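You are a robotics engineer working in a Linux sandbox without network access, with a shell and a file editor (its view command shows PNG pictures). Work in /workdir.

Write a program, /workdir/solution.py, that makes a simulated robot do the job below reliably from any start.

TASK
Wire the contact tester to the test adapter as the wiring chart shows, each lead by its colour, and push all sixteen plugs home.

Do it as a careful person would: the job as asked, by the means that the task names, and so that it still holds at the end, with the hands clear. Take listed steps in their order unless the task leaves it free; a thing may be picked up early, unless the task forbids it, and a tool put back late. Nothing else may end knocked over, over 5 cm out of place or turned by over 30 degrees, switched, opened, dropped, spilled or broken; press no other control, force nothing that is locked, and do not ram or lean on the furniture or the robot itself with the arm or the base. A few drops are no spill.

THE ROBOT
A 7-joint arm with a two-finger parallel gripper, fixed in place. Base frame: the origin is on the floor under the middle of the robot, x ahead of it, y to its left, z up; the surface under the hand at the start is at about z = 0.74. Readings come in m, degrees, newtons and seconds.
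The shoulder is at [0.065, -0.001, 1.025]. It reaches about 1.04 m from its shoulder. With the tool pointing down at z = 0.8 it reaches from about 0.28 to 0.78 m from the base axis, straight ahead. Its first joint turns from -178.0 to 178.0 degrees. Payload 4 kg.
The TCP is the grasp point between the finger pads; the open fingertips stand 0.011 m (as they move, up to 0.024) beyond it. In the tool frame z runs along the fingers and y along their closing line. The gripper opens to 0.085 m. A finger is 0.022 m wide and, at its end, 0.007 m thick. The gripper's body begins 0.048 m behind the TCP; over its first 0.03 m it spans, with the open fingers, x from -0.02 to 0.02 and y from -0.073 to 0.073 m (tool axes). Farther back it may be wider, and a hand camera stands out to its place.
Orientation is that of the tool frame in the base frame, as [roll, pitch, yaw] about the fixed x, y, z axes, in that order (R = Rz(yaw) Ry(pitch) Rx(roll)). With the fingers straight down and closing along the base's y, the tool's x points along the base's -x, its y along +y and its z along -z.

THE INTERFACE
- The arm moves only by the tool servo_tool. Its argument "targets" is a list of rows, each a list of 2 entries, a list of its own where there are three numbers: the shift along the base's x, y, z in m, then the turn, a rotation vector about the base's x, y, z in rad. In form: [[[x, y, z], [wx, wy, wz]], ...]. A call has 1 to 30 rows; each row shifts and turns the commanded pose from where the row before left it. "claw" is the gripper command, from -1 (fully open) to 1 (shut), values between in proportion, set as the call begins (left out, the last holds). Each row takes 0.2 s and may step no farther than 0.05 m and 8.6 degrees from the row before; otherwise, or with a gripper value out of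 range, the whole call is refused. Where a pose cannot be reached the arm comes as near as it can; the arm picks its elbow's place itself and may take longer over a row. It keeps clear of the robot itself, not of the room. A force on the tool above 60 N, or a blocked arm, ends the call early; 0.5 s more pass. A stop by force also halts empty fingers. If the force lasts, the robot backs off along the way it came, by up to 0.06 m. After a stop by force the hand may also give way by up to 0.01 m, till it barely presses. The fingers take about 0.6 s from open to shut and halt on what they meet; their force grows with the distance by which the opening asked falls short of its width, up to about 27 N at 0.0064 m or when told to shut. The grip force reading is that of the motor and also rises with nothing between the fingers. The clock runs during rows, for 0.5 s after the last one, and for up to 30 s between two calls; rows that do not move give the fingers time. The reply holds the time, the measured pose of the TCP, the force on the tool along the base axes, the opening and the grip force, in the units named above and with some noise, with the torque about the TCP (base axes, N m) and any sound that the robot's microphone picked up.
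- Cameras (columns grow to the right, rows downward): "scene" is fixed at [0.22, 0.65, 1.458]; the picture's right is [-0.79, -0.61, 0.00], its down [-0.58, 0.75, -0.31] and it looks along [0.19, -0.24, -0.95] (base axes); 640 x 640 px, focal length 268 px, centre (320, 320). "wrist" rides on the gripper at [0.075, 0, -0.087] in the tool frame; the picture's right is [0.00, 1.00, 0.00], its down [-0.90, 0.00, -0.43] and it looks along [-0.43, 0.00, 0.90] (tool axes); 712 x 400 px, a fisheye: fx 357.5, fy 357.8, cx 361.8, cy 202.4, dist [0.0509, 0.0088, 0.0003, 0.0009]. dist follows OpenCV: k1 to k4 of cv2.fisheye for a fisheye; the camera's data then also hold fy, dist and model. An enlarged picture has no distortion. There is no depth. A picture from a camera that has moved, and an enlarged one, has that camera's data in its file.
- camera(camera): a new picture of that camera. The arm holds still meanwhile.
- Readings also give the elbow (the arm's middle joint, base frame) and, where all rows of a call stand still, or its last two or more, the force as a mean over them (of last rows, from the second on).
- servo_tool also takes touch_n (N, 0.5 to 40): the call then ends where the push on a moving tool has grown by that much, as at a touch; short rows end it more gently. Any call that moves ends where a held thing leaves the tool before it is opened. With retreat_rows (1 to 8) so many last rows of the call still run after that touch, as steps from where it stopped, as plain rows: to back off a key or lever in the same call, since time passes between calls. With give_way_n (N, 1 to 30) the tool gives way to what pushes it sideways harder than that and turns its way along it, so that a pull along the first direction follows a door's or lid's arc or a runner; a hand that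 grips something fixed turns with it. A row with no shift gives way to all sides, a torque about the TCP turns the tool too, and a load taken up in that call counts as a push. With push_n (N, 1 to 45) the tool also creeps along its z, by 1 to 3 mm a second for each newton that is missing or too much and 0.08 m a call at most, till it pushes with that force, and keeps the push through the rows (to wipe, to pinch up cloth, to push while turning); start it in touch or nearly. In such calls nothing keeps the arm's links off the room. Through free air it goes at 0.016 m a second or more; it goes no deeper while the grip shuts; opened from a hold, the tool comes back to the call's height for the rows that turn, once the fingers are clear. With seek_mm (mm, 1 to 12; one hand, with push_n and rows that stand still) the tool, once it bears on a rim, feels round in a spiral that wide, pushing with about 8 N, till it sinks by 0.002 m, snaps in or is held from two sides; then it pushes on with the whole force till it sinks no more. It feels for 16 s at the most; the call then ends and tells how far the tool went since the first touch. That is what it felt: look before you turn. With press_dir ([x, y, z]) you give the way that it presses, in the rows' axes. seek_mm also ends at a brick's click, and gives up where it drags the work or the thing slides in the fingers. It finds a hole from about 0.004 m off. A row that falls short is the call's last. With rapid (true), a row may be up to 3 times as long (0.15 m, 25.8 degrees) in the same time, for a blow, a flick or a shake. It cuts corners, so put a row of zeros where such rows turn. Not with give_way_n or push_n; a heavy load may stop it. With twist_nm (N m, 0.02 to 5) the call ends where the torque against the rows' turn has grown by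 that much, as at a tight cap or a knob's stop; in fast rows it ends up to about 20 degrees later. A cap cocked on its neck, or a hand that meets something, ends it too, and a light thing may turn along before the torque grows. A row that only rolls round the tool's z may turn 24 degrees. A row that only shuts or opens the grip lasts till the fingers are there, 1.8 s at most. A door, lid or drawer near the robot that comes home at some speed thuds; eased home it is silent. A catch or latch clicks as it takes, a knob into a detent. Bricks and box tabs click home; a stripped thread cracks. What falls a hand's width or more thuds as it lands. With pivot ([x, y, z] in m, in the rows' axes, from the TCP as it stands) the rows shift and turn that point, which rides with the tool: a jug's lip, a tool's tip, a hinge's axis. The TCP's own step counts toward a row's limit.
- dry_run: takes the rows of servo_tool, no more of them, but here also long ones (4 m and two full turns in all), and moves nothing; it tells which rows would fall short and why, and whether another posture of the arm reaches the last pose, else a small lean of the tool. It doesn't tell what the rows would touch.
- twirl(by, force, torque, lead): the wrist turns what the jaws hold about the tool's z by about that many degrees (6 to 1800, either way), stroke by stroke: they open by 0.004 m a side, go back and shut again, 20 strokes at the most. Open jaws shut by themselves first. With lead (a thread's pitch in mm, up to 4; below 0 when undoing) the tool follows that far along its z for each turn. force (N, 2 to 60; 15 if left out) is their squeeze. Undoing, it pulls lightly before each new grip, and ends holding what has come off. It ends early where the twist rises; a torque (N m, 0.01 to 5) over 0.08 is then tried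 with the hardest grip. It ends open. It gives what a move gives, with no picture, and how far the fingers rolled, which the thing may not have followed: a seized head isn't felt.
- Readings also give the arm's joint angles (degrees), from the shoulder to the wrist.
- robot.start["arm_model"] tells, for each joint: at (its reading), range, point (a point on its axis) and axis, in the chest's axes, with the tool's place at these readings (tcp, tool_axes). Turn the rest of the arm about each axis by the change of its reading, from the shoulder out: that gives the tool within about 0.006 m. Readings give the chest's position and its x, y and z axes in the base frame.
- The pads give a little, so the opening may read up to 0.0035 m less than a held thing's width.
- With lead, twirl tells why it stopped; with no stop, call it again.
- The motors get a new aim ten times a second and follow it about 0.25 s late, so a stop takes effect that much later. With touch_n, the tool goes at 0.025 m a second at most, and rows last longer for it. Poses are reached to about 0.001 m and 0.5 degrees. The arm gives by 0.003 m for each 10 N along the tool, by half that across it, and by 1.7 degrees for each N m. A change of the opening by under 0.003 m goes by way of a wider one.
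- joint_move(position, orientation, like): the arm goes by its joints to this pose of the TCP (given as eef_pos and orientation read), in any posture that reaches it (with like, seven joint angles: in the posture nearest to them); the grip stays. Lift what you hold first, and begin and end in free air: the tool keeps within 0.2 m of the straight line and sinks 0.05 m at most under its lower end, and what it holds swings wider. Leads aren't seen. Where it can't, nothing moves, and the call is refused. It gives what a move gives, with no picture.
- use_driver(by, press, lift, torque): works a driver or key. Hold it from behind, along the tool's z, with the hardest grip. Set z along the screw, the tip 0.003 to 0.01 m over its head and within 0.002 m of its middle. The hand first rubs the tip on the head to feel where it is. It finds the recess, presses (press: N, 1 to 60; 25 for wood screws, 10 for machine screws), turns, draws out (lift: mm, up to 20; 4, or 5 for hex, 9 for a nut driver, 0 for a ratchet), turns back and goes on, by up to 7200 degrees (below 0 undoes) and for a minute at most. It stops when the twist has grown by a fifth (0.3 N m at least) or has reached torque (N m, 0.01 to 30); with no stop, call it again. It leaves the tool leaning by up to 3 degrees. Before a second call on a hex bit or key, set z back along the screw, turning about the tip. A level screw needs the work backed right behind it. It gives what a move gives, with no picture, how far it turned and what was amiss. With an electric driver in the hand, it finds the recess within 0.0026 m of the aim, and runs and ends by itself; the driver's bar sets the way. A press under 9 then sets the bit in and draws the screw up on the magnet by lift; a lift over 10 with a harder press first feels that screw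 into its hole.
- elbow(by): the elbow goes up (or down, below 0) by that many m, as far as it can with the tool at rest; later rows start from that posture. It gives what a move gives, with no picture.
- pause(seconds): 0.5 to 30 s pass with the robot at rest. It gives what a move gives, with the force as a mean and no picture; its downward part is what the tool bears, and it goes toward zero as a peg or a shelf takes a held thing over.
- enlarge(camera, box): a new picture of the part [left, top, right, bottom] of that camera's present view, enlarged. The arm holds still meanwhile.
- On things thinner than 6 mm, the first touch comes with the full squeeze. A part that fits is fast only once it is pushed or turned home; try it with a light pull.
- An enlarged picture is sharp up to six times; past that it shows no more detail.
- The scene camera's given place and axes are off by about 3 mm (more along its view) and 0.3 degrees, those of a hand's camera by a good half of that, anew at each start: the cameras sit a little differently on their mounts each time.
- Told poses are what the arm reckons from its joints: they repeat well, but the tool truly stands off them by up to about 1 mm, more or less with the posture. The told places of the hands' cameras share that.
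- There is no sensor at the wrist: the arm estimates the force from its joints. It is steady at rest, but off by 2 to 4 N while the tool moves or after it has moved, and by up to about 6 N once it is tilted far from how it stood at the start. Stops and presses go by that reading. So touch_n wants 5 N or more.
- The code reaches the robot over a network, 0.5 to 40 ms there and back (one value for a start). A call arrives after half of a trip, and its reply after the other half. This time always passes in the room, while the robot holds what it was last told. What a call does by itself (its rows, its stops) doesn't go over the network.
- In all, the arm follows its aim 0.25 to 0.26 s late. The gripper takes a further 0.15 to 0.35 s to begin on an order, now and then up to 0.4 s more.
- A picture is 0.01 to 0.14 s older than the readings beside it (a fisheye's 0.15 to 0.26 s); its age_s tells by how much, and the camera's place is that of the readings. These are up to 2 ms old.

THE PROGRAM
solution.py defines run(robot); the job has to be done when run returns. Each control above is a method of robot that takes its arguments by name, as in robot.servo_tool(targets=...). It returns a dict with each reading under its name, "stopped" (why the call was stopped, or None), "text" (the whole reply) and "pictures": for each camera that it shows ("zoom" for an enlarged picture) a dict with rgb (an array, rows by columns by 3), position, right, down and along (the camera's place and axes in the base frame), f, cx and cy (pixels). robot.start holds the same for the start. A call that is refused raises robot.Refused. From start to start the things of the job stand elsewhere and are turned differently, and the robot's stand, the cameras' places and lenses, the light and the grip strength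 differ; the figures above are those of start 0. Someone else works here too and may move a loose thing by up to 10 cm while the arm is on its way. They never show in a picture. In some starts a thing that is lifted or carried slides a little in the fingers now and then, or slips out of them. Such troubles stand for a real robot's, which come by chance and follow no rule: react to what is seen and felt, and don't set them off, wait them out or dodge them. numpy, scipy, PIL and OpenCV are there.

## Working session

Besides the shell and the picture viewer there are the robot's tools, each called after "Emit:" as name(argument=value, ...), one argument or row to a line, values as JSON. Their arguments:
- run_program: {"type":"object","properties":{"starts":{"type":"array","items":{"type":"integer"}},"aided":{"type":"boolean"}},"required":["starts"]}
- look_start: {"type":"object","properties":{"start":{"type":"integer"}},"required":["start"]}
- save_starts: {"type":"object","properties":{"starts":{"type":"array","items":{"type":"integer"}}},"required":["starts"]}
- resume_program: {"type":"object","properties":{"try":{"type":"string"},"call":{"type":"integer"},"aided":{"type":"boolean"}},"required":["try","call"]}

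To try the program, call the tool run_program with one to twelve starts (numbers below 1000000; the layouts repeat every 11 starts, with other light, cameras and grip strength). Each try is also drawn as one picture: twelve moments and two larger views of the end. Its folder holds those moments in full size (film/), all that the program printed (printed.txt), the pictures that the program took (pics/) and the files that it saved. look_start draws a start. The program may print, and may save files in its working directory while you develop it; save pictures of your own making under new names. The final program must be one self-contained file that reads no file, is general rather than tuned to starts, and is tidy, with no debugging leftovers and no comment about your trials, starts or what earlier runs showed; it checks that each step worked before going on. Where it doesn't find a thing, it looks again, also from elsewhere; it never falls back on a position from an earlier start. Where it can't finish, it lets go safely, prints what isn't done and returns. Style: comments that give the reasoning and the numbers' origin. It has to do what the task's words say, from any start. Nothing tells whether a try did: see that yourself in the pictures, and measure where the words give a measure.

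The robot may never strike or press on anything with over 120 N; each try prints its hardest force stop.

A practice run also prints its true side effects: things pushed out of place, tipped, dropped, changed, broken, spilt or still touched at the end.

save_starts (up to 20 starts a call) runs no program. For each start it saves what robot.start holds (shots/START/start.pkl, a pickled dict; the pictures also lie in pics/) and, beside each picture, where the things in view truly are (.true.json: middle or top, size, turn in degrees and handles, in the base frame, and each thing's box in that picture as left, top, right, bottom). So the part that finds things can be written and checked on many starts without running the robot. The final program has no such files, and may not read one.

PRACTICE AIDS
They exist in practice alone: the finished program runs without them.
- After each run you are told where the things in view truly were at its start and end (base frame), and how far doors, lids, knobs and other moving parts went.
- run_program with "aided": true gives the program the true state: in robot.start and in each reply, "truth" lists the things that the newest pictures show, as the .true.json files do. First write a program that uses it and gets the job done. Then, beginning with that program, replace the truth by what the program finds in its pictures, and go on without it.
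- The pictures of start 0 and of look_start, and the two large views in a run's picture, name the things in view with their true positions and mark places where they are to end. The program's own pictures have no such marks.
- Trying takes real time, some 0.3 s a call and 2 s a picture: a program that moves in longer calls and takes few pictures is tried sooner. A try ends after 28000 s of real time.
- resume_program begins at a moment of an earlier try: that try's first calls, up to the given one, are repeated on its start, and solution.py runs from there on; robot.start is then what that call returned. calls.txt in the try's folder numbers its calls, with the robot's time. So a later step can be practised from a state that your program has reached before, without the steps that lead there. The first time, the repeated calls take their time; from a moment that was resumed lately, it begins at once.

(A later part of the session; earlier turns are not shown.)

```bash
            fit = np.prod(0.1 + 0.9 * np.where(wanted, share, 1 - share), axis=1) ** 0.5
            weight = ramp(seen[..., 1].mean(axis=1), 0.7, 0.9)
            total, count = total + weight * np.log(fit), count + weight
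        return np.exp(total / (count + 1e-6)) * ramp(count, least_views - 1, least_views)

    return score


def refine_plug(score, plug, reach=0.002):
    """The best pose near a guess."""
    side = unit(np.cross(UP + 1e-3 * EX, plug.axis))
    swings = np.array([side, np.cross(plug.axis, side)])
    x, value = climb(lambda x: score(x[:, :3], unit(plug.axis + x[:, 3:] @ swings)),
                     np.append(plug.centre, [0, 0]), [reach, reach, 2 * reach, 0.1, 0.2], 3)
    return Plug(x[:3], unit(plug.axis + x[3:] @ swings), value)


def find_plugs(views, colour):
    """The loose plugs of a colour that two or more views show, in any pose, the best first."""
    score, found = plug_scorer(views, colour), []
    view = views[0]
    mask = cv2.morphologyEx((paint_map(view, colour) > 0.5).astype(np.uint8), cv2.MORPH_CLOSE,
                            np.ones((3, 3)))
    depth = cv2.distanceTransform(mask, cv2.DIST_L2, 5)
    scale = view.f * abs(view.axes[2, 2]) / view.place[2]   # pixels per metre on the mat
    # A plug is a patch too thick for a wire and too thin for a box or the chart.
    thick = (depth > 0.0033 * scale) & (ndimage.maximum_filter(depth, int(0.016 * scale)) < 0.012 * scale)
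    peaks = blur(depth * thick, 0.005 * scale)
    rows, columns = np.nonzero(thick & (peaks == ndimage.maximum_filter(peaks, int(0.012 * scale))))
    heading, rise = grid(np.arange(0, 360, 12.0), np.radians([-80, -60, -40, -20, 0, 20, 45]))
    axes = level(heading) * np.cos(rise)[:, None] + UP * np.sin(rise)[:, None]
    solid = [blur(paint_map(v, colour), 0.003 * scale) + 0.6 * (1 - v.known) for v in views[1:]]
    for i in np.argsort(-peaks[rows, columns])[:25]:
        line = view.at_height(np.array([columns[i], rows[i]]) + 0.5, np.arange(-0.3, 0.12, 0.003))
        agree = np.mean([sample(image, v.pixel(line)) for v, image in zip(views[1:], solid)], axis=0)
        agree *= room_at(line) > -0.009
        tops = np.nonzero((agree == ndimage.maximum_filter(agree, 9)) & (agree > 0.55))[0]
        for centre in line[tops[np.argsort(-agree[tops])[:2]]]:
            centres = np.vstack([centre + s * axes for s in (-0.006, -0.002, 0.002, 0.006)])
            values = score(centres, np.tile(axes, (4, 1)))
            if values.max() > 0.15:
                best = values.argmax()
                found.append(refine_plug(score, Plug(centres[best], axes[best % len(axes)])))
    plugs = []
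    for plug in sorted(found, key=lambda plug: -plug.score):
        if plug.score > 0.4 and all(norm(plug.centre - other.centre) > 0.012 for other in plugs):
            plugs.append(plug)
    return plugs


class Clutter:
    """Points of the wires and of the plugs that lie on the mat. Only what all views show in the
    same place counts, which leaves out wires in the air."""

    def __init__(self, views):
        xs, ys = np.arange(MAT[0], MAT[3], 0.0015), np.arange(MAT[1], MAT[4], 0.0015)
        leads = [np.max([paint_map(view, colour) for colour in PAINTS], axis=0) for view in views]

        def lying(z, grow):
            known = np.array([view.plan(xs, ys, z, view.known) > 0.99 for view in views])
            lead = np.array([cv2.dilate(view.plan(xs, ys, z, image), np.ones((grow, grow))) > 0.5
                             for view, image in zip(views, leads)])
            return (np.all(lead | ~known, axis=0) & known.any(axis=0)).astype(np.uint8)

        def points(mask, z):
            j, i = np.nonzero(mask[::2, ::2])
            found = np.column_stack([xs[2 * i], ys[2 * j], np.full(len(i), z)])
            return found[room_at(found + 0.01 * UP) > 0.002]

        disc = cv2.getStructuringElement(cv2.MORPH_ELLIPSE, (7, 7))
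        self.wires = points(lying(0.002, 2), 0.003)
        bodies = cv2.morphologyEx(lying(BODY_SIDE, 1), cv2.MORPH_OPEN, disc)
        self.plugs = points(bodies, 2 * BODY_SIDE - 0.001)

    def around(self, plug):
        """Wire points and plug points, without those of this plug and of its wire's start."""
        stub = Plug(plug.at(-0.03), plug.axis)
        return [points[(plug.distance(points) > 0.0105) & (stub.distance(points) > 0.007)]
                for points in (self.wires, self.plugs)]


def held_outline():
    """The outline of a held plug as the wrist camera sees it between the fingers, as points on
    spheres: (along the axis, across, toward the camera, radius, bearing from the pin, weight)."""
    end, side, r = BODY_HALF - BODY_ROUND, BODY_SIDE - BODY_ROUND, BODY_ROUND
    half = [(PIN_END - 0.0013, 0, 0, 0.0013, b, 3) for b in (8, 25, 45)]
    half += [(s, 0, 0, 0.002, 90, 0.5) for s in (0.023, 0.026, 0.029)]
    half += [(end, y, side, r, 0, 3) for y in (0.0008, 0.0028, 0.0036)]
    half += [(end, side, side, r, b, 1.5) for b in (20, 45)]
    half += [(s, side, side, r, 90, 0.5) for s in (-0.011, -0.004, 0.003, 0.01)]
    half += [(-end, side, -side, r, b, 2) for b in (125, 140, 150)]
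    half += [(s, 0, 0, np.interp(s, (TAIL_END, -BODY_HALF), (0.0027, 0.0047)), 100, 1.5)
             for s in (-0.022, -0.024, -0.026)]
    half += [(TAIL_END, 0.0027 * np.sin(a), -0.0027 * np.cos(a), 0, 150, 2) for a in (0.85, 1.0)]
    half = np.array(half)
    return np.vstack([half, half * [1, -1, 1, 1, -1, 1]]).T


def measure_held(view, guess, play):
    """The pose of the held plug in the tool frame. The pads leave it three freedoms: two
    shifts and a swivel. The apparent lengths of pin and body and the body's place fix them.
    `play` scales how far from the guess it is sought."""
    p, R = view.tool
    eye = (view.place - p) @ R
    s, y, h, radius, bearing, weight = (row[:, None] for row in held_outline())
    away = unit((guess.centre - eye) * [1, 0, 1])
    start = guess.centre * [1, 0, 1]

    def pose(x):
        pitch = np.arctan2(guess.axis[0], guess.axis[2]) + x[:, 2:3]
        centre = start + x[:, :1] * np.cross(EY, away) + x[:, 1:2] * away + x[:, 3:] * EY
        return centre, np.sin(pitch) * EX + np.cos(pitch) * UP

    def score(x, edges):
        centre, axis = (a[:, None] for a in pose(x))
        spheres = centre + s * axis + y * EY + h * np.cross(EY, axis)
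        sight = unit(spheres - eye)
        ahead = unit(np.cross(EY, sight))
        normals = np.cos(np.radians(bearing)) * ahead + np.sin(np.radians(bearing)) * np.cross(sight, ahead)
        support = edge_support(view, edges, p + (spheres + radius * normals) @ R.T, normals @ R.T)
        return support @ weight[:, 0] / weight.sum()

    mm = 0.001 * view.f / norm(guess.centre - eye)
    coarse, fine = edge_map(view, 0.35 * mm), edge_map(view, 0.12 * mm)
    tries = np.column_stack(grid(*[np.arange(-round(n * play), round(n * play) + 1) * step for n, step
                                   in [(10, 0.0005), (2, 0.002), (4, 0.04)]], [0]))
    results = []
    for x in tries[np.argsort(-score(tries, coarse))[:8]]:
        x, _ = climb(lambda x: score(x, coarse), x, [0.0002, 0.001, 0.02, 0.0002], 0)
        results.append(climb(lambda x: score(x, fine), x, [0.0001, 0.0008, 0.016, 0.0001], 2))
    x, value = max(results, key=lambda result: result[1])
    return Plug(*(a[0] for a in pose(x[None])), value)


E
python3 - <<'E'
s=open('src/10_base.py').read()
s=s.replace("        self.opening = None     # ... and finger opening\n","        self.opening = None     # ... and finger opening\n        self.known, self.neutral, self.paints = None, None, {}      # kept by paint_map\n")
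open('src/10_base.py','w').write(s)
s=open('src/20_arm.py').read()
s=s.replace('''            self.aim_base = self.to_base(*part[-1])
        return None
''','''            self.aim_base = self.to_base(*part[-1])
        return None

    def travel(self, stations, point=(0, 0, 0), step=ROW_SHIFT, rest=1, **options):
        """Goes through free air. The arm lets its elbow sag sideways as the hand turns, so long
        ways go in stretches with the elbow raised again after each."""
        poses = self.path(stations, point, step)
        stretches = np.array_split(np.arange(len(poses)), -(-len(poses) // 14))
        for stretch in stretches:
            stopped = self.follow([poses[i] for i in stretch],
                                  rest=rest if stretch is stretches[-1] else 0, **options)
            (p, R), (aim_p, aim_R) = self.pose, self.aim
            if stopped or norm(p - aim_p) > 0.006 or norm(turn_of(R @ aim_R.T)) > 0.06:
                log("SHORT", p, aim_p, self.joints, self.force, self.reply["text"][:300])  #D
                self.aim_base = self.pose_base
                raise Trouble(f"the arm didn't get there ({stopped or 'it fell short'})")
            if abs(self.joints[2]) > 30 and p[2] > 0.06:
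                self.take(self.robot.elbow(by=0.3))

    def unload(self):
        """Brings the commanded pose back to the measured one, so that the arm stops pressing."""
        self.follow([self.pose])
''')
open('src/20_arm.py','w').write(s)
s=open('src/30_bench.py').read()
a=s.index('def adjust(')
s=s[:a]+'''def camera_by_fingers(pictures, mount):
    """The camera's place in the tool frame, from the grey flanks of the wide open finger pads.
    They lie at x = 11 mm, from 1.6 to 6.5 mm behind the gripping faces, and are 37.5 mm long."""
    tip, face = fingertip(FULL_OPENING), 0.04265
    marks = [((0.011, side * (face + y), tip - z), EY) for side in (-1, 1)
             for y in (0.0016, 0.0065) for z in np.linspace(0.008, 0.035, 6)]
    marks += [((0.011, side * (face + y), tip - z), UP) for side in (-1, 1)
              for y in np.linspace(0.0022, 0.006, 4) for z in (0.0047, 0.0375)]
    points, normals = np.array(marks).transpose(1, 0, 2)
    views = [View(picture, *mount) for picture in pictures]

    def scorer(sigma):
        maps = [edge_map(view, sigma) for view in views]
        # An edge's normal in the picture is square to the edge and to the line of sight.
        across = unit(np.cross(np.cross(normals, EX), points - mount[0]))
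        return lambda x: np.mean([edge_support(view, edges, points - x[:, None], across).mean(axis=1)
                                  for view, edges in zip(views, maps)], axis=0)

    tries = np.column_stack(grid(*[np.arange(-0.006, 0.0061, 0.0005)] * 3))
    shift, value = climb(scorer(1.0), tries[scorer(2.0)(tries).argmax()], [0.0003] * 3, 3)
    log("fingers", mount[0], mount[0] + shift, value)  #D
    return mount[0] + shift


def adjust(arm, sightings):
    """Fits the bench's pose and the camera's aim to sightings (picture, socket, pixel). Each
    picture may be off a little by itself, as the arm is. Returns the median error in pixels."""
    origin, frame = arm.origin, arm.frame
    pictures = {id(picture): picture for picture, _, _ in sightings}

    def errors(x):
        arm.origin, arm.frame = origin + x[:3], turn(x[3] * UP) @ frame
        arm.mount = arm.mount[0], turn(x[4:7]) @ arm.told_mount[1]
        views = {key: arm.wrist_view(picture) for key, picture in pictures.items()}
        offsets = dict(zip(pictures, x[7:].reshape(-1, 3)))
        misses = [views[id(picture)].pixel(socket + offsets[id(picture)]) - px
                  for picture, socket, px in sightings]
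        # Weighed against a pixel: 0.2 degrees of the told aim, 0.7 mm of the told place.
        return np.concatenate([*misses, x[4:7] / 0.0035, x[7:] / 0.0007])

    best = least_squares(errors, np.zeros(7 + 3 * len(pictures)), x_scale=0.001, loss="soft_l1").x
    log("   offs", (best[4:] * 1000).round(1))  #D
    return np.median(norm(errors(best)[:2 * len(sightings)].reshape(-1, 2)))


def calibrate(arm, scene):
    """Sets the arm's bench frame and camera mount from views of the sockets."""
    arm.origin, arm.frame = find_panel(scene)
    sightings, pictures = [], []
    for heading, dip in [(140, 75), (90, 72), (40, 75)]:
        arm.travel([arm.viewpoint(PANEL_MIDDLE, 0.32, tool_axes(heading, dip), above=6)],
                   opening=FULL_OPENING, rest=2)
        pictures.append(arm.snap(PANEL_MIDDLE, 400))
        view = arm.wrist_view(pictures[-1])
        search = 0.005 if sightings else 0.018
        found = [(pictures[-1], socket, find_ring(view, socket, search)) for socket in SOCKETS.values()]
        sightings += [sighting for sighting in found if sighting[2] is not None]
        if len(sightings) < 8:
            raise Trouble("the sockets aren't where the scene camera suggested")
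        adjust(arm, sightings)
    arm.mount = camera_by_fingers(pictures, arm.mount), arm.mount[1]
    error = adjust(arm, sightings)
    log("calib", len(sightings), error, arm.origin, heading_of(arm.frame[:, 0]), arm.shoulder)  #D
    if len(sightings) < 24 or error > 1.5:
        raise Trouble("the wrist camera's views of the sockets don't agree")


'''
open('src/30_bench.py','w').write(s)
E
cat > src/50_work.py <<'E'
# ---------------------------------------------------------------------------
# Handling plugs
# ---------------------------------------------------------------------------
# A plug lies level but goes in upright, so it has to be held nearly along the fingers. At 30
# degrees the block under the gripper still clears the mat by 17 mm, and once the pin points
# down the camera clears the plugs that already stand in their sockets.
WORK_PITCH = 30
PICK_OPENING = 0.024    # 5 mm of play beside a plug, and room to its twin 40 mm away
OVER_WIRES = 0.145      # plugged wires arch up to about 0.12 above the mat
LEAD_REACH = 0.35       # between the plugs' tails; the wire is 0.40 long
SIDES = {"left": np.array([-0.13, -0.01, 0]), "right": np.array([0.45, -0.01, 0])}


def grip_point(pitch):
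    """The tool-frame place of the middle of a plug's body, held with its axis `pitch` degrees
    from the tool's z toward x. The pads' leading corner reaches 5 mm past the axis, which is
    1.5 mm short of the mat, and their tips stay 4 mm behind the body's front."""
    c, s = np.cos(np.radians(pitch)), np.sin(np.radians(pitch))
    x = -0.0075 * np.clip(3 * c, -1, 1) * np.sign(s)
    z = fingertip(2 * BODY_SIDE) - (0.005 - (0.011 - abs(x)) * abs(c)) / abs(s)
    return np.stack([x + 0.002 * s, 0 * x, z + 0.002 * c], axis=-1)


class Worker:
    def __init__(self, arm):
        self.arm = arm
        self.plugged = {}       # socket name: colour
        self.views = []         # the latest views of the place being worked at
        self.held = None        # the plug in the fingers, in the tool frame

    def standing(self):
        """Points on the plugs that stand in their sockets."""
        shape = np.column_stack(grid([-0.006, 0.006], [-0.006, 0.006], [0.015, 0.03, 0.045]))
        return np.vstack([np.zeros((0, 3))] + [SOCKETS[name] + shape for name in self.plugged])

    # ----- getting about -----

    def route(self, p, R, height=OVER_WIRES, point=None):
        """Stations to a tool pose: up, across with `point` (the fingertips if None) at that
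        height or more, and down. If the straight way isn't free, it bends toward the robot."""
        arm = self.arm
        point = fingertip(0) * UP if point is None else point
        ends = [(q + UP * max(0, height - (q + Q @ point)[2]), Q) for q, Q in (arm.aim, (p, R))]
        across = arm.path(ends[1:], point, start=ends[0])
        options = []
        for inward, up in itertools.product((0, 0.04, 0.08, 0.13, -0.05, -0.1), (0, 0.05)):
            vias = [(q + up * UP + inward * unit((arm.shoulder - q) * [1, 1, 0]), Q)
                    for q, Q in (across[len(across) // 4], across[len(across) * 3 // 4])]
            stations = [ends[0]] + (vias if inward or up else []) + [ends[1]]
            ps, Rs = map(np.array, zip(*arm.path(stations[1:], point, start=ends[0])))
            room = min(arm.ease(ps, Rs).min() + 0.1, (clearance(ps, Rs, arm.opening).min() - 0.005) / 0.01)
            options.append((room, stations))
            if room > 0:
                break
        room, stations = max(options, key=lambda option: option[0])
        if room < 0: log("ROUTE tight", room)  #D
        return stations + [(p, R)]

    def go(self, p, R, height=OVER_WIRES, point=None, **options):
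        point = fingertip(0) * UP if point is None else point
        self.arm.travel(self.route(p, R, height, point), point, **options)

    def survey(self, target, sight=-UP, distance=0.37):
        """Two views of a place, 9 cm apart, looking as nearly along `sight` as the arm can."""
        arm = self.arm
        heading, dip = grid(np.arange(-60, 250, 10.0), np.arange(30, 101, 5.0))
        R = tool_axes(heading, dip)
        p = arm.viewpoint(target, distance, R, above=11)[0]
        looking = unit(target - p - R @ arm.mount[0])
        # Shifted both across and along the picture, so that edges of any direction give depth.
        shift = 0.04 * R[..., 1] + 0.02 * level(heading)
        ease = np.minimum(arm.ease(p - shift, R), arm.ease(p + shift, R))
        room = np.minimum(clearance(p - shift, R, FULL_OPENING), clearance(p + shift, R, FULL_OPENING))
        roll = abs(arm.posture(p, R)[1][6] - arm.posture(*arm.aim)[1][6])
        cost = (np.degrees(np.arccos(looking @ unit(sight))) / 10 + roll / 90 - ease
                + 1.5 * abs(np.sin(np.radians(heading))) + 100 * ((ease < 0.1) | (room < 0.02)))
        i = cost.argmin()
        log("survey", target, heading[i], dip[i], cost[i])  #D
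        self.views = []
        for place in sorted([p[i] - shift[i], p[i] + shift[i]], key=lambda q: norm(q - arm.aim[0])):
            self.go(place, R[i], opening=FULL_OPENING)
            self.views.append(arm.look(target))
        return self.views

    # ----- picking up -----

    def plan_grasp(self, plug, clutter):
        """The best tool pose for a plug. The working grip is preferred; failing that any will
        do, even askew (the closing pads turn the plug) or leaning sideways."""
        arm = self.arm
        steep = abs(plug.axis[2]) > 0.5
        pitch, skew, lean, lift = grid(
            [WORK_PITCH, 35, 45, 60, 75, 90, 105, 120, 135, -60, -75, -90, -105, -120, -135],
            [0, -15, 15, -28, 28, -40, 40],
            np.arange(-180, 180, 20) if steep else [0, -10, 10, -20, 20], [0, 0.002, 0.0045])
        down = turn(np.radians(lean)[:, None] * plug.axis) @ unit(
            np.cross(np.cross(UP + 1e-3 * EX, plug.axis), plug.axis))
        ahead = turn(np.radians(skew)[:, None] * down) @ plug.axis
        a = np.radians(abs(pitch))[:, None]
        z = ahead * np.cos(a) + down * np.sin(a)
        x = (ahead * np.sin(a) - down * np.cos(a)) * np.sign(pitch)[:, None]
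        R = np.stack([x, np.cross(z, x), z], axis=-1)
        p = plug.centre - lift[:, None] * down - np.einsum("nij,nj->ni", R, grip_point(pitch))
        opening = PICK_OPENING + 0.00035 * abs(skew)
        ease = arm.ease(p, R)
        working = (pitch > 0) & (pitch < 40) & (skew == 0) & (lift < 0.003)
        cost = (np.where(working, (pitch - WORK_PITCH) / 5, 4 + abs(abs(pitch) - 70) / 30)
                + 1.5 * (pitch < 0) + (skew / 18) ** 2 + lift / 0.0015 + 2 * (1 - ease)
                + (0 if steep else abs(lean) / 5))
        ok = np.nonzero((ease > 0.05) & (z[:, 2] < -0.3))[0]
        wires, plugs = (points[norm(points - plug.centre) < 0.15] for points in clutter.around(plug))
        for width in np.unique(opening[ok]):
            i = ok[opening[ok] == width]
            cost[i] += 100 * (clearance(p[i], R[i], width) < 0.0005)
            i = i[cost[i] < 100]
            boxes = hand_boxes(width)
            between = (-0.011, -width / 2 - 0.007, -0.014, 0.011, width / 2 + 0.007, 0.024)
            cost[i] += np.minimum(crowding(p[i], R[i], boxes, plugs), 20) * 0.7
            cost[i] += np.minimum(crowding(p[i], R[i], between, wires), 6) * 0.7
            cost[i] += 100 * crowding(p[i], R[i], boxes, self.standing())
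        if not len(ok) or cost[ok].min() >= 100:
            return None
        i = ok[cost[ok].argmin()]
        log("  grasp", plug, "pitch", pitch[i], "skew", skew[i], "lean", lean[i], "lift", lift[i], "ease", ease[i], "cost", cost[i])  #D
        return Grasp(cost[i], p[i], R[i], opening[i], pitch[i])

    def pick(self, colour, plug, clutter):
        """Takes a plug that the survey found, after a last look from just above it."""
        arm = self.arm
        grasp = self.plan_grasp(settled(plug), clutter)
        self.go(grasp.p + 0.055 * UP, grasp.R, opening=0.05)
        close = arm.look(plug.centre, 260)
        plug = refine_plug(plug_scorer(self.views + [close], colour), plug)
        still = plug_scorer([close], colour)(plug.centre[None], plug.axis[None], 1)[0]
        log("  close", plug, still)  #D
        if still < 0.3 or plug.score < 0.35:
            raise Trouble("the plug is no longer where it was seen")
        grasp = self.plan_grasp(settled(plug), clutter)
        if grasp is None:
            raise Trouble("the fingers can't get at the plug")
        self.go(grasp.p + 0.018 * UP, grasp.R, height=plug.centre[2] + 0.03, opening=grasp.opening)
        self.close_on(grasp, settled(plug))

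    def close_on(self, grasp, plug):
        arm = self.arm
        if arm.move(grasp.p, grasp.R, step=0.004, touch_n=6):
            short = (arm.pose[0] - grasp.p)[2]
            log("  touched", short)  #D
            if short > 0.005:
                raise Trouble("something lies under the fingers")
            arm.move(arm.pose[0] + 0.001 * UP)
        arm.grip(0)
        log("  gripped", arm.opening, arm.pose[0] - grasp.p, arm.force, arm.joints)  #D
        if not self.holding():
            raise Trouble("the fingers didn't close on the plug's body alone")
        held = plug.in_tool(*arm.pose)
        self.held = Plug(held.centre * [1, 0, 1], unit(held.axis * [1, 0, 1]))

    def holding(self):
        return abs(self.arm.opening - 2 * BODY_SIDE) < 0.0015

    def check_held(self, play=1.0):
        view = self.arm.look(self.arm.pose[0] + self.arm.pose[1] @ self.held.at(0.002), 220)
        held = measure_held(view, self.held, play)
        log("  held", (held.centre * 1000).round(1), pitch_of(held), held.score, "moved", ((held.at(PIN_END) - self.held.at(PIN_END)) * 1000).round(1), pitch_of(held) - pitch_of(self.held))  #D
        self.held = held
        return view

    # ----- changing the grip -----

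    def plan_rest(self, plug, clutter, anchor):
        """Where to lay the held plug so that the working grip can take it: a free spot that
        bends its wire little. Returns the tool pose for that, and the plug as it will lie."""
        arm, held = self.arm, self.held
        xs = np.arange(-0.24, -0.05, 0.015) if plug.centre[0] < PANEL_MIDDLE[0] else np.arange(0.385, 0.57, 0.015)
        x, y, heading = grid(xs, np.arange(-0.15, 0.14, 0.015), np.arange(-50, 240, 10.0))
        centre, axis = np.column_stack([x, y, np.full_like(x, BODY_SIDE)]), level(heading)
        pitch = pitch_of(held)
        R = tool_axes(heading, np.full_like(x, abs(pitch))) * [np.sign(pitch), np.sign(pitch), 1]
        p = centre - R @ held.centre
        R2 = tool_axes(heading, np.full_like(x, WORK_PITCH))
        p2 = centre - R2 @ grip_point(WORK_PITCH)
        ease, ease2 = arm.ease(p, R), arm.ease(p2, R2)
        roll = abs(arm.posture(p, R)[1][6] - arm.posture(*arm.aim)[1][6])
        cost = (norm(centre - 0.09 * axis - plug.at(-0.09)) / 0.04 + roll / 90
                + abs(wrap(heading - heading_of(plug.axis))) / 60 + (1 - ease) + 2 * (1 - ease2)
                + 15 * (ease2 < 0.15))
        ok = ease > 0.05
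        for s, gap in [(PIN_END, 0.015), (0, 0.03), (-0.06, 0.025)]:
            ok &= room_at(centre + s * axis + 0.03 * UP) > gap
            ok &= (centre + s * axis)[:, 1] > MAT[1] + 0.03
        if anchor is not None:
            ok &= norm(centre - 0.06 * axis - anchor) < LEAD_REACH - 0.05
        ok = np.nonzero(ok)[0]
        ok = ok[np.argsort(cost[ok])[:600]]
        ok = ok[np.minimum(clearance(p[ok] + 0.004 * UP, R[ok], PICK_OPENING),
                           clearance(p2[ok] + 0.003 * UP, R2[ok], PICK_OPENING)) > 0.002]
        if not len(ok):
            raise Trouble("there is no place to lay the plug")
        wires, plugs = clutter.around(plug)
        flat = tool_axes(heading[ok], np.full(len(ok), 90.0))
        patch = (-0.028, -0.021, -0.02, 0.022, 0.021, 0.02)     # what the fingers sweep
        own = Plug(plug.at(-0.07), plug.axis).distance(wires) < 0.012   # this stretch comes along
        cost[ok] += np.sqrt(crowding(centre[ok], flat, patch, wires[~own])) * 1.5
        cost[ok] += np.sqrt(crowding(centre[ok], flat, (-0.05, -0.033, -0.02, 0.04, 0.033, 0.02), plugs)) * 2
        cost[ok] += np.sqrt(crowding(p2[ok], R2[ok], hand_boxes(PICK_OPENING), plugs)) * 3
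        for poses in ((p, R), (p2, R2)):
            cost[ok] += 100 * crowding(poses[0][ok], poses[1][ok], hand_boxes(PICK_OPENING), self.standing())
        i = ok[cost[ok].argmin()]
        log("  rest", Plug(centre[i], axis[i]), ease[i], ease2[i], cost[i])  #D
        return (p[i], R[i]), Plug(centre[i], axis[i]), ease2[i] >= 0.15

    def regrip(self, colour, plug, clutter, anchor):
        """Lays the held plug down and takes it again in the working grip. The fingers stay round
        it meanwhile, so its springy wire can't turn it. Returns False if it had to be let go."""
        arm = self.arm
        (p, R), lying, workable = self.plan_rest(plug, clutter, anchor)
        near = norm(lying.centre - plug.centre) < 0.25 and abs(plug.centre[0] - PANEL_MIDDLE[0]) > 0.19
        self.go(p + 0.01 * UP, R, height=0.045 if near else OVER_WIRES, point=self.held.centre, step=0.025)
        if arm.move(p, step=0.003, touch_n=6):
            arm.move(arm.pose[0] + 0.0007 * UP)
        if not self.holding():
            raise Trouble("the plug slipped out")
        pitch, self.held = pitch_of(self.held), None
        arm.grip(0.019)
        if pitch < 0 or not workable:
            return False
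        pitches = np.linspace(pitch, WORK_PITCH, 2 + int(abs(pitch - WORK_PITCH) / 7))
        Rs = tool_axes(np.full_like(pitches, heading_of(lying.axis)), pitches)
        ps = lying.centre + 0.002 * UP - np.einsum("nij,nj->ni", Rs, grip_point(pitches))
        arm.travel(list(zip(ps, Rs)))
        view = arm.look(lying.centre, 260)
        caged = measure_held(view, lying.in_tool(*view.tool), 2.0)
        shift = (view.tool[0] + view.tool[1] @ caged.centre - lying.centre)
        log("  caged", shift, pitch_of(caged), caged.score)  #D
        lying = Plug(lying.centre, lying.axis)
        self.close_on(Grasp(0, lying.centre - Rs[-1] @ grip_point(WORK_PITCH), Rs[-1], 0.019, WORK_PITCH), lying)
        return True

    # ----- plugging in -----

    def plan_stance(self, name):
        """Tool axes with the held plug upright over a socket. The hand leans toward its camera,
        so that side should be free of plugs and their wires."""
        arm, held = self.arm, self.held
        heading = np.arange(-180, 180, 5.0)
        R = tool_axes(heading, np.full_like(heading, 90 + pitch_of(held)))
        p = SOCKETS[name] - R @ held.at(BODY_HALF)
        ease = np.minimum(arm.ease(p, R), arm.ease(p + 0.11 * UP, R))
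        roll = abs(arm.posture(p, R)[1][6] - arm.posture(*arm.aim)[1][6])
        boxes, standing = hand_boxes(PICK_OPENING), self.standing()
        cost = (3 * (1 - ease) + roll / 120 + 2 * level(heading)[:, 1] + 100 * (ease < 0)
                + 100 * (clearance(p + 0.01 * UP, R, PICK_OPENING) < 0.005)
                + 5 * crowding(p, R, boxes, standing)
                + 0.5 * np.sqrt(crowding(p, R, boxes, standing + 0.03 * UP)))
        i = cost.argmin()
        log("  stance", name, heading[i], ease[i], cost[i])  #D
        return R[i]

    def pin_tip(self):
        p, R = self.arm.pose
        return p + R @ self.held.at(PIN_END)

    def insert(self, colour, name, anchor):
        arm, socket = self.arm, SOCKETS[name]
        R = self.plan_stance(name)
        tip = self.held.at(PIN_END)
        if anchor is not None:
            back = 1 if (socket[1] + anchor[1]) / 2 > -0.05 else -1
            for x in (anchor[0], (anchor[0] + socket[0]) / 2):
                via = np.array([x, 0.07 if back > 0 else -0.16, 0.2])
                log("  via", via, arm.ease(via - R @ tip, R))  #D
                if arm.ease(via - R @ tip, R) > 0:
                    self.go(via - R @ tip, R, point=tip, step=0.03, rest=0)
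        self.go(socket + 0.07 * UP - R @ tip, R, point=tip, step=0.03)
        if not self.holding():
            raise Trouble("the plug slipped out")
        arm.look(socket, 400)
        arm.move(socket + 0.016 * UP - R @ tip, R, step=0.02, rest=2)
        view = self.check_held(0.6)
        px = find_ring(view, socket, 0.004)
        if px is not None:
            socket = view.at_height(px, PANEL_Z)
        log("  ring", None if px is None else (socket - SOCKETS[name]) * 1000)  #D
        R = tool_axes(heading_of(R[:, 0]), 90 + pitch_of(self.held))
        tip = self.held.at(PIN_END)
        ahead = unit(R[:, 0] * [1, 1, 0])
        for a, b in [(0, 0), (1, 0), (-1, 0), (0, 1), (0, -1), (2, 0), (-2, 0)]:
            spot = socket + 0.0027 * (a * ahead + b * R[:, 1])
            arm.move(spot + 0.004 * UP - R @ tip, R, step=0.006, rest=1)
            error = (self.pin_tip() - spot) * [1, 1, 0]
            arm.move(arm.aim[0] - error - 0.012 * UP, step=0.003, touch_n=8)
            log("  peck", a, b, error * 1000, (self.pin_tip() - socket) * 1000, arm.force)  #D
            if self.pin_tip()[2] < PANEL_Z - 0.0035:
                break
            arm.move(arm.pose[0] + 0.004 * UP)
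        else:
            raise Trouble("the pin didn't find its socket")
        depth = PANEL_Z - self.pin_tip()[2]
        arm.move(arm.pose[0] - (0.018 - depth + 0.016) * UP, step=0.003, touch_n=26)
        log("  push", (self.pin_tip() - socket) * 1000, arm.force, arm.heard, bool(arm.reply["stopped"]), arm.opening)  #D
        home = "snap" in arm.heard
        arm.unload()
        arm.grip(PICK_OPENING)
        self.held = None
        self.plugged[name] = colour
        arm.move(arm.aim[0] - 0.05 * R[:, 2] + 0.01 * ahead, step=0.015)
        arm.look(socket, 300)
        arm.move(arm.aim[0] - 0.06 * R[:, 2] + 0.03 * UP, step=0.02)
        log("RESULT", colour, name, "home" if home else "NOT HOME")  #D

    def connect(self, colour, name, side, anchor):
        arm = self.arm
        for attempt in range(5):
            try:
                views = self.survey(SIDES[side])
                plugs = [plug for plug in find_plugs(views, colour)
                         if all(norm(plug.centre - SOCKETS[n] - 0.015 * UP) > 0.02 for n in self.plugged)]
                log(colour, name, plugs)  #D
                clutter = Clutter(views)
                plans = [(self.plan_grasp(settled(plug), clutter), plug) for plug in plugs]
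                plans = [(grasp.cost, plug) for grasp, plug in plans if grasp]
                if not plans:
                    log("RESULT", colour, name, "NOT FOUND")  #D
                    return False
                plug = min(plans, key=lambda plan: plan[0])[1]
                self.pick(colour, plug, clutter)
                if not 0 < pitch_of(self.held) < 40 and not self.regrip(colour, plug, clutter, anchor):
                    continue
                arm.move(arm.aim[0] + 0.03 * UP, step=0.015, rest=1)
                self.check_held()
                self.insert(colour, name, anchor)
                return True
            except Trouble as trouble:
                log("TROUBLE", trouble)  #D
                arm.grip(0.03)
                arm.move(arm.aim[0] + 0.03 * UP)
        log("RESULT", colour, name, "GAVE UP")  #D


Grasp = __import__("collections").namedtuple("Grasp", "cost p R opening pitch")


def settled(plug):
    """A plug that is nearly level at the height of the mat is taken to lie flat on it."""
    if abs(plug.centre[2] - BODY_SIDE) < 0.003 and abs(plug.axis[2]) < 0.15:
        return Plug(np.append(plug.centre[:2], BODY_SIDE), unit(plug.axis * [1, 1, 0]), plug.score)
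    return plug


E
cat > dev/e6.py <<'E'
def run(robot):
    arm=Arm(robot)
    calibrate(arm,robot.start['pictures']['scene'])
    w=Worker(arm)
    for side in SIDES:
        vs=w.survey(SIDES[side])
        for c in PAINTS:
            t=_time.time();pl=find_plugs(vs,c);log(c,pl,_time.time()-t)
E
cat src/[1-5]*.py src/90_dev.py dev/e6.py > solution.py
```

```text
(no output)
```

Emit:
run_program(
  starts=[0,3,17],
  aided=true,
)

```text
start 0: the program ran to its end; ended at 28 s after 19 calls; force stops 0; side effects: none; picture: runs/009_start0/film.png
truly, at the start (base frame, m): red test lead middle [0.668, 0.055, 0.743]; red test plug middle [0.558, 0.115, 0.746], turned 151.0 degrees; red test plug middle [0.587, 0.146, 0.746], turned 147.0 degrees; blue test lead middle [0.162, 0.629, 0.743]; blue test plug middle [0.249, 0.541, 0.746], turned 146.0 degrees; blue test plug middle [0.273, 0.574, 0.746], turned 144.0 degrees; yellow test lead middle [0.827, 0.231, 0.743]; yellow test plug middle [0.704, 0.245, 0.746], turned 176.0 degrees; yellow test plug middle [0.715, 0.284, 0.746], turned 162.0 degrees; green test lead middle [0.007, 0.512, 0.743]; green test plug middle [0.101, 0.431, 0.746], turned 174.0 degrees; green test plug middle [0.122, 0.465, 0.746], turned 156.0 degrees; white test lead middle [0.216, 0.717, 0.743]; white test plug middle [0.289, 0.617, 0.746], turned 142.0 degrees; white test plug middle [0.317, 0.645, 0.746], turned 132.0 degrees; black test lead middle [0.564, -0.055, 0.742]
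truly, at the end (base frame, m): red test lead middle [0.668, 0.055, 0.743]; red test plug middle [0.558, 0.115, 0.746], turned 151.0 degrees; red test plug middle [0.587, 0.146, 0.746], turned 147.0 degrees; blue test lead middle [0.162, 0.629, 0.743]; blue test plug middle [0.249, 0.541, 0.746], turned 146.0 degrees; blue test plug middle [0.273, 0.574, 0.746], turned 144.0 degrees; yellow test lead middle [0.827, 0.231, 0.743]; yellow test plug middle [0.704, 0.245, 0.746], turned 176.0 degrees; yellow test plug middle [0.715, 0.284, 0.746], turned 162.0 degrees; green test lead middle [0.007, 0.512, 0.743]; green test plug middle [0.101, 0.431, 0.746], turned 174.0 degrees; green test plug middle [0.122, 0.465, 0.746], turned 156.0 degrees; white test lead middle [0.216, 0.717, 0.743]; white test plug middle [0.289, 0.617, 0.746], turned 142.0 degrees; white test plug middle [0.317, 0.645, 0.746], turned 132.0 degrees; black test lead middle [0.564, -0.055, 0.742]

start 3: the program ran to its end; ended at 22 s after 15 calls; force stops 0; side effects: none; picture: runs/009_start3/film.png
truly, at the start (base frame, m): red test lead middle [0.602, 0.007, 0.743]; red test plug middle [0.513, 0.096, 0.746], turned 133.0 degrees; red test plug middle [0.548, 0.116, 0.746], turned 122.0 degrees; blue test lead middle [0.123, 0.595, 0.743]; blue test plug middle [0.208, 0.505, 0.746], turned 144.0 degrees; blue test plug middle [0.232, 0.537, 0.746], turned 142.0 degrees; yellow test lead middle [0.708, 0.103, 0.743]; yellow test plug middle [0.635, 0.203, 0.746], turned 127.0 degrees; yellow test plug middle [0.671, 0.221, 0.746], turned 116.0 degrees; green test lead middle [0.02, 0.488, 0.743]; green test plug middle [0.103, 0.396, 0.746], turned 147.0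 degrees; green test plug middle [0.128, 0.427, 0.746], turned 137.0 degrees; white test lead middle [0.148, 0.664, 0.743]; white test plug middle [0.257, 0.606, 0.746], turned 167.0 degrees; white test plug middle [0.27, 0.643, 0.746], turned 157.0 degrees; black test lead middle [0.527, -0.031, 0.743]
truly, at the end (base frame, m): red test lead middle [0.602, 0.007, 0.743]; red test plug middle [0.513, 0.096, 0.746], turned 133.0 degrees; red test plug middle [0.548, 0.116, 0.746], turned 122.0 degrees; blue test lead middle [0.123, 0.595, 0.743]; blue test plug middle [0.208, 0.505, 0.746], turned 144.0 degrees; blue test plug middle [0.232, 0.537, 0.746], turned 142.0 degrees; yellow test lead middle [0.708, 0.103, 0.743]; yellow test plug middle [0.635, 0.203, 0.746], turned 127.0 degrees; yellow test plug middle [0.671, 0.221, 0.746], turned 116.0 degrees; green test lead middle [0.02, 0.488, 0.743]; green test plug middle [0.103, 0.396, 0.746], turned 147.0 degrees; green test plug middle [0.128, 0.427, 0.746], turned 137.0 degrees; white test lead middle [0.148, 0.664, 0.743]; white test plug middle [0.257, 0.606, 0.746], turned 167.0 degrees; white test plug middle [0.27, 0.643, 0.746], turned 157.0 degrees; black test lead middle [0.527, -0.031, 0.743]

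start 17: the program ran to its end; ended at 30 s after 18 calls; force stops 0; side effects: none; picture: runs/009_start17/film.png
truly, at the start (base frame, m): red test lead middle [0.88, 0.028, 0.744]; red test plug middle [0.76, 0.057, 0.746], turned 83.0 degrees; red test plug middle [0.774, 0.092, 0.746], turned 89.0 degrees; blue test lead middle [0.352, 0.604, 0.743]; blue test plug middle [0.419, 0.499, 0.746], turned 129.0 degrees; blue test plug middle [0.449, 0.526, 0.746], turned 128.0 degrees; yellow test lead middle [0.935, 0.117, 0.743]; yellow test plug middle [0.854, 0.207, 0.746], turned -140.0 degrees; yellow test plug middle [0.885, 0.233, 0.746], turned 158.0 degrees; green test lead middle [0.2, 0.456, 0.742]; green test plug middle [0.302, 0.386, 0.746], turned -147.0 degrees; green test plug middle [0.319, 0.423, 0.746], turned -155.0 degrees; white test lead middle [0.344, 0.688, 0.743]; white test plug middle [0.436, 0.604, 0.746], turned 145.0 degrees; white test plug middle [0.457, 0.638, 0.746], turned 147.0 degrees; black test lead middle [0.77, -0.071, 0.743]
truly, at the end (base frame, m): red test lead middle [0.88, 0.028, 0.744]; red test plug middle [0.76, 0.057, 0.746], turned 83.0 degrees; red test plug middle [0.774, 0.092, 0.746], turned 89.0 degrees; blue test lead middle [0.352, 0.604, 0.743]; blue test plug middle [0.419, 0.499, 0.746], turned 129.0 degrees; blue test plug middle [0.449, 0.526, 0.746], turned 128.0 degrees; yellow test lead middle [0.935, 0.117, 0.743]; yellow test plug middle [0.854, 0.207, 0.746], turned -140.0 degrees; yellow test plug middle [0.885, 0.233, 0.746], turned 158.0 degrees; green test lead middle [0.2, 0.456, 0.742]; green test plug middle [0.302, 0.386, 0.746], turned -147.0 degrees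; green test plug middle [0.319, 0.423, 0.746], turned -155.0 degrees; white test lead middle [0.344, 0.688, 0.743]; white test plug middle [0.436, 0.604, 0.746], turned 145.0 degrees; white test plug middle [0.457, 0.638, 0.746], turned 147.0 degrees; black test lead middle [0.77, -0.071, 0.743]
```

```bash
cd /workdir; for d in $(ls -d runs/* | tail -3); do echo $d; grep -v '\[\] ' $d/log.txt | grep -v offs | cut -c1-200 ; grep offs $d/log.txt | tail -1; done
```

```text
runs/009_start0
[0 0/0] wall 11:26:35
[9 14/16] fingers [ 0.0738 -0.0009 -0.087 ] [ 0.0734  0.0008 -0.0867] 0.7004
[9 14/16] calib 41 0.1843 [0.2895 0.4679 0.7412] -45.144 [ 0.1698 -0.4929  0.2837]
[9 14/16] survey [-0.13 -0.01  0.  ] 40.0 75.0 0.3262
[13 18/22] blue [Plug([-87.3  62.    7.3] h11 up-7 s0.92), Plug([-80.3  22.9   5.8] h11 up-7 s0.90), Plug([-77.2  30.  -33.9] h28 up-41 s0.43), Plug([-83.2  76.  -46.4] h32 up-40 s0.41)] 0.1243
[13 18/22] green [Plug([-107.5 -160.3    6.5] h13 up-1 s0.93), Plug([-117.  -121.6    6. ] h9 up-14 s0.92)] 0.1767
[13 18/22] white [Plug([-106.5  105.8    4.5] h4 up-6 s0.88), Plug([-107.5  144.7    7.3] h1 up1 s0.87), Plug([-107.1  153.    -9.4] h28 up-38 s0.63), Plug([-106.4  112.9  -14.4] h23 up-40 s0.62), Plu
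[13 18/22] black [Plug([ 46.9 -69.5  39.8] h-42 up-61 s0.67)] 0.2134
[13 18/22] orange [Plug([-105.3  -35.5    6.9] h-5 up20 s0.93), Plug([-109.6  -75.3    6.3] h-7 up1 s0.92), Plug([-109.6  -81.5  -35.8] h16 up51 s0.47)] 0.162
[13 18/23] survey [ 0.45 -0.01  0.  ] 0.0 75.0 -0.7317
[19 28/31] red [Plug([443.6 -15.7   7. ] h-178 up1 s0.94), Plug([444.9 -58.3   8.5] h-168 up7 s0.94)] 0.1296
[19 28/31] yellow [Plug([436.7 174.    6.7] h-151 up3 s0.94), Plug([456.  138.9   6.7] h-151 up2 s0.94), Plug([453.  114.8 102.3] h55 up-47 s0.60)] 0.1216
[19 28/31] white [Plug([ 186.  -102.4   50.9] h-54 up26 s0.53), Plug([195.5  69.7  63.9] h76 up10 s0.51), Plug([217.2 -84.6  91.8] h-16 up55 s0.45), Plug([183.3 -21.7  47.9] h58 up23 s0.44), Plug([188
[19 28/33] black [Plug([174.   61.6  61.4] h56 up45 s0.44)] 1.0347
[19 28/33] purple [Plug([466.   60.6   7.5] h-179 up4 s0.93), Plug([471.   34.6   5.5] h180 up-3 s0.93), Plug([455.2  34.3  86.5] h178 up-21 s0.49)] 0.1208
[9 14/16]    offs [ 3.  -2.4  0.9 -0.2  0.3 -0.   0.   0.1  0.1  0.2 -0.4 -0. ]
runs/009_start17
[0 0/0] wall 11:26:34
[9 18/18] fingers [ 0.0746 -0.0009 -0.0873] [ 0.0741  0.0006 -0.0864] 0.6616
[9 18/18] calib 41 0.1138 [0.4651 0.4333 0.7409] -44.9978 [ 0.0201 -0.5927  0.2839]
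[9 18/18] survey [-0.13 -0.01  0.  ] 40.0 75.0 0.4031
[13 23/24] blue [Plug([-79.6  52.3   9.3] h-1 up-14 s0.92), Plug([-82.7  12.6  11.8] h-2 up-14 s0.91), Plug([-77.2  18.6 -51.4] h8 up-40 s0.44), Plug([-74.7  63.5 -42.9] h14 up-38 s0.44)] 0.1392
[13 23/24] green [Plug([ -85.  -149.5    8.8] h19 up1 s0.92), Plug([ -98.6 -112.5    7.8] h16 up-11 s0.92), Plug([ -96.4 -120.8  -35.7] h16 up-51 s0.44), Plug([ -80.8 -164.2  -40.2] h7 up-53 s0.44)] 0
[13 23/24] white [Plug([-145.    98.2    8.5] h13 up-3 s0.88), Plug([-153.3  136.8    9.3] h14 up-3 s0.85)] 0.0715
[13 23/24] black [Plug([ 45.1 -69.8  41.8] h-40 up-60 s0.66)] 0.2411
[13 23/24] orange [Plug([-132.4  -69.8    6.2] h-5 up-14 s0.92), Plug([-130.1  -29.7    9.2] h-4 up-26 s0.92), Plug([-135.4  -74.4  -47.7] h1 up-60 s0.47), Plug([-132.6  -28.5  -43.7] h11 up-57 s0.47)
[13 23/25] survey [ 0.45 -0.01  0.  ] 10.0 70.0 0.2533
[18 30/32] red [Plug([478.  -55.4   6.7] h-154 up5 s0.94), Plug([463.2 -21.7   8. ] h-160 up4 s0.94), Plug([447.2 -37.7 118.1] h-154 up20 s0.48)] 0.1411
[18 30/32] yellow [Plug([441.9 153.5   8.3] h167 up2 s0.95), Plug([438.2 113.6   9. ] h168 up1 s0.95), Plug([444.9 170.4 -34.9] h148 up-51 s0.47), Plug([445.3 116.5 -14.8] h150 up-60 s0.43)] 0.1293
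[18 30/33] white [Plug([330.1 126.8 129.7] h134 up27 s0.46), Plug([184.9 -21.9  50.9] h54 up26 s0.44)] 0.764
[18 30/33] black [Plug([ 458.7 -102.8   12.3] h169 up13 s0.79), Plug([ 450.7 -142.    10.8] h-154 up-55 s0.65), Plug([166.   13.5  46.1] h-43 up22 s0.41), Plug([354.7 -33.   25.3] h-89 up-38 s0.41), P
[18 30/34] purple [Plug([444.6  60.3   8.8] h-176 up5 s0.93), Plug([439.4  30.6   9.6] h-171 up5 s0.93), Plug([299.9 151.8  57.8] h59 up-60 s0.57)] 0.1193
[9 18/18]    offs [ 4.9  0.8  1.  -0.1  0.6  0.1  0.2 -0.2 -0.  -0.1 -0.2 -0. ]
runs/009_start3
[0 0/0] wall 11:26:35
[6 11/14] fingers [ 0.0745 -0.001  -0.0871] [ 0.0754  0.0001 -0.0895] 0.6977
[6 11/14] calib 41 0.111 [0.2535 0.4317 0.7404] -45.0819 [ 0.1691 -0.4418  0.2843]
[6 11/14] survey [-0.13 -0.01  0.  ] 20.0 75.0 0.1373
[10 15/20] blue [Plug([-90.1  58.1   8.3] h9 up-5 s0.88), Plug([-84.8  18.8   7.8] h9 up-3 s0.87)] 0.105
[10 15/20] green [Plug([ -81.9 -133.     3.8] h2 up-10 s0.92), Plug([-87.1 -92.1   8.2] h9 up14 s0.91)] 0.1619
[10 15/20] white [Plug([-121.6  123.9    6.3] h28 up-3 s0.82), Plug([-139.7  160.9    4.6] h29 up-4 s0.78), Plug([-132.1  100.3  107.3] h90 up-61 s0.48), Plug([-37.1 127.5  10.5] h-24 up-80 s0.45)] 0.
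[10 15/21] orange [Plug([-106.1  -18.5    7. ] h1 up3 s0.93), Plug([-105.2  -58.3    8. ] h2 up6 s0.93)] 0.0927
[10 15/21] survey [ 0.45 -0.01  0.  ] 0.0 75.0 -0.5085
[15 22/27] red [Plug([425.7 -54.3   7. ] h179 up4 s0.94), Plug([436.8 -15.3   6.9] h172 up1 s0.93)] 0.0963
[15 22/27] yellow [Plug([448.9 144.8   7.2] h164 up6 s0.94), Plug([437.1 105.8  10.2] h167 up17 s0.93), Plug([454.2 148.4 -15.8] h147 up-53 s0.44)] 0.1135
[15 22/28] white [Plug([ 185.3 -101.9   50.4] h-54 up27 s0.53), Plug([197.7  70.4  68.8] h32 up45 s0.45), Plug([182.8 -21.6  47.9] h61 up21 s0.44), Plug([218.  -83.8  92.8] h-17 up55 s0.44), Plug([184
[15 22/30] black [Plug([156.   70.6  41. ] h100 up-19 s0.61), Plug([134.9  83.2  12.3] h-178 up-58 s0.46), Plug([167.8  64.4  54.7] h60 up42 s0.46), Plug([374.5 146.7  18.1] h-76 up-68 s0.45)] 1.55
[15 22/30] purple [Plug([453.4  23.1   8.4] h173 up6 s0.92), Plug([461.4  62.3   7. ] h167 up4 s0.92)] 0.1039
[6 11/14]    offs [ 4.3 -2.4  1.1 -0.2  0.4  0.  -0.   0.  -0.1  0.2 -0.5  0.1]
```

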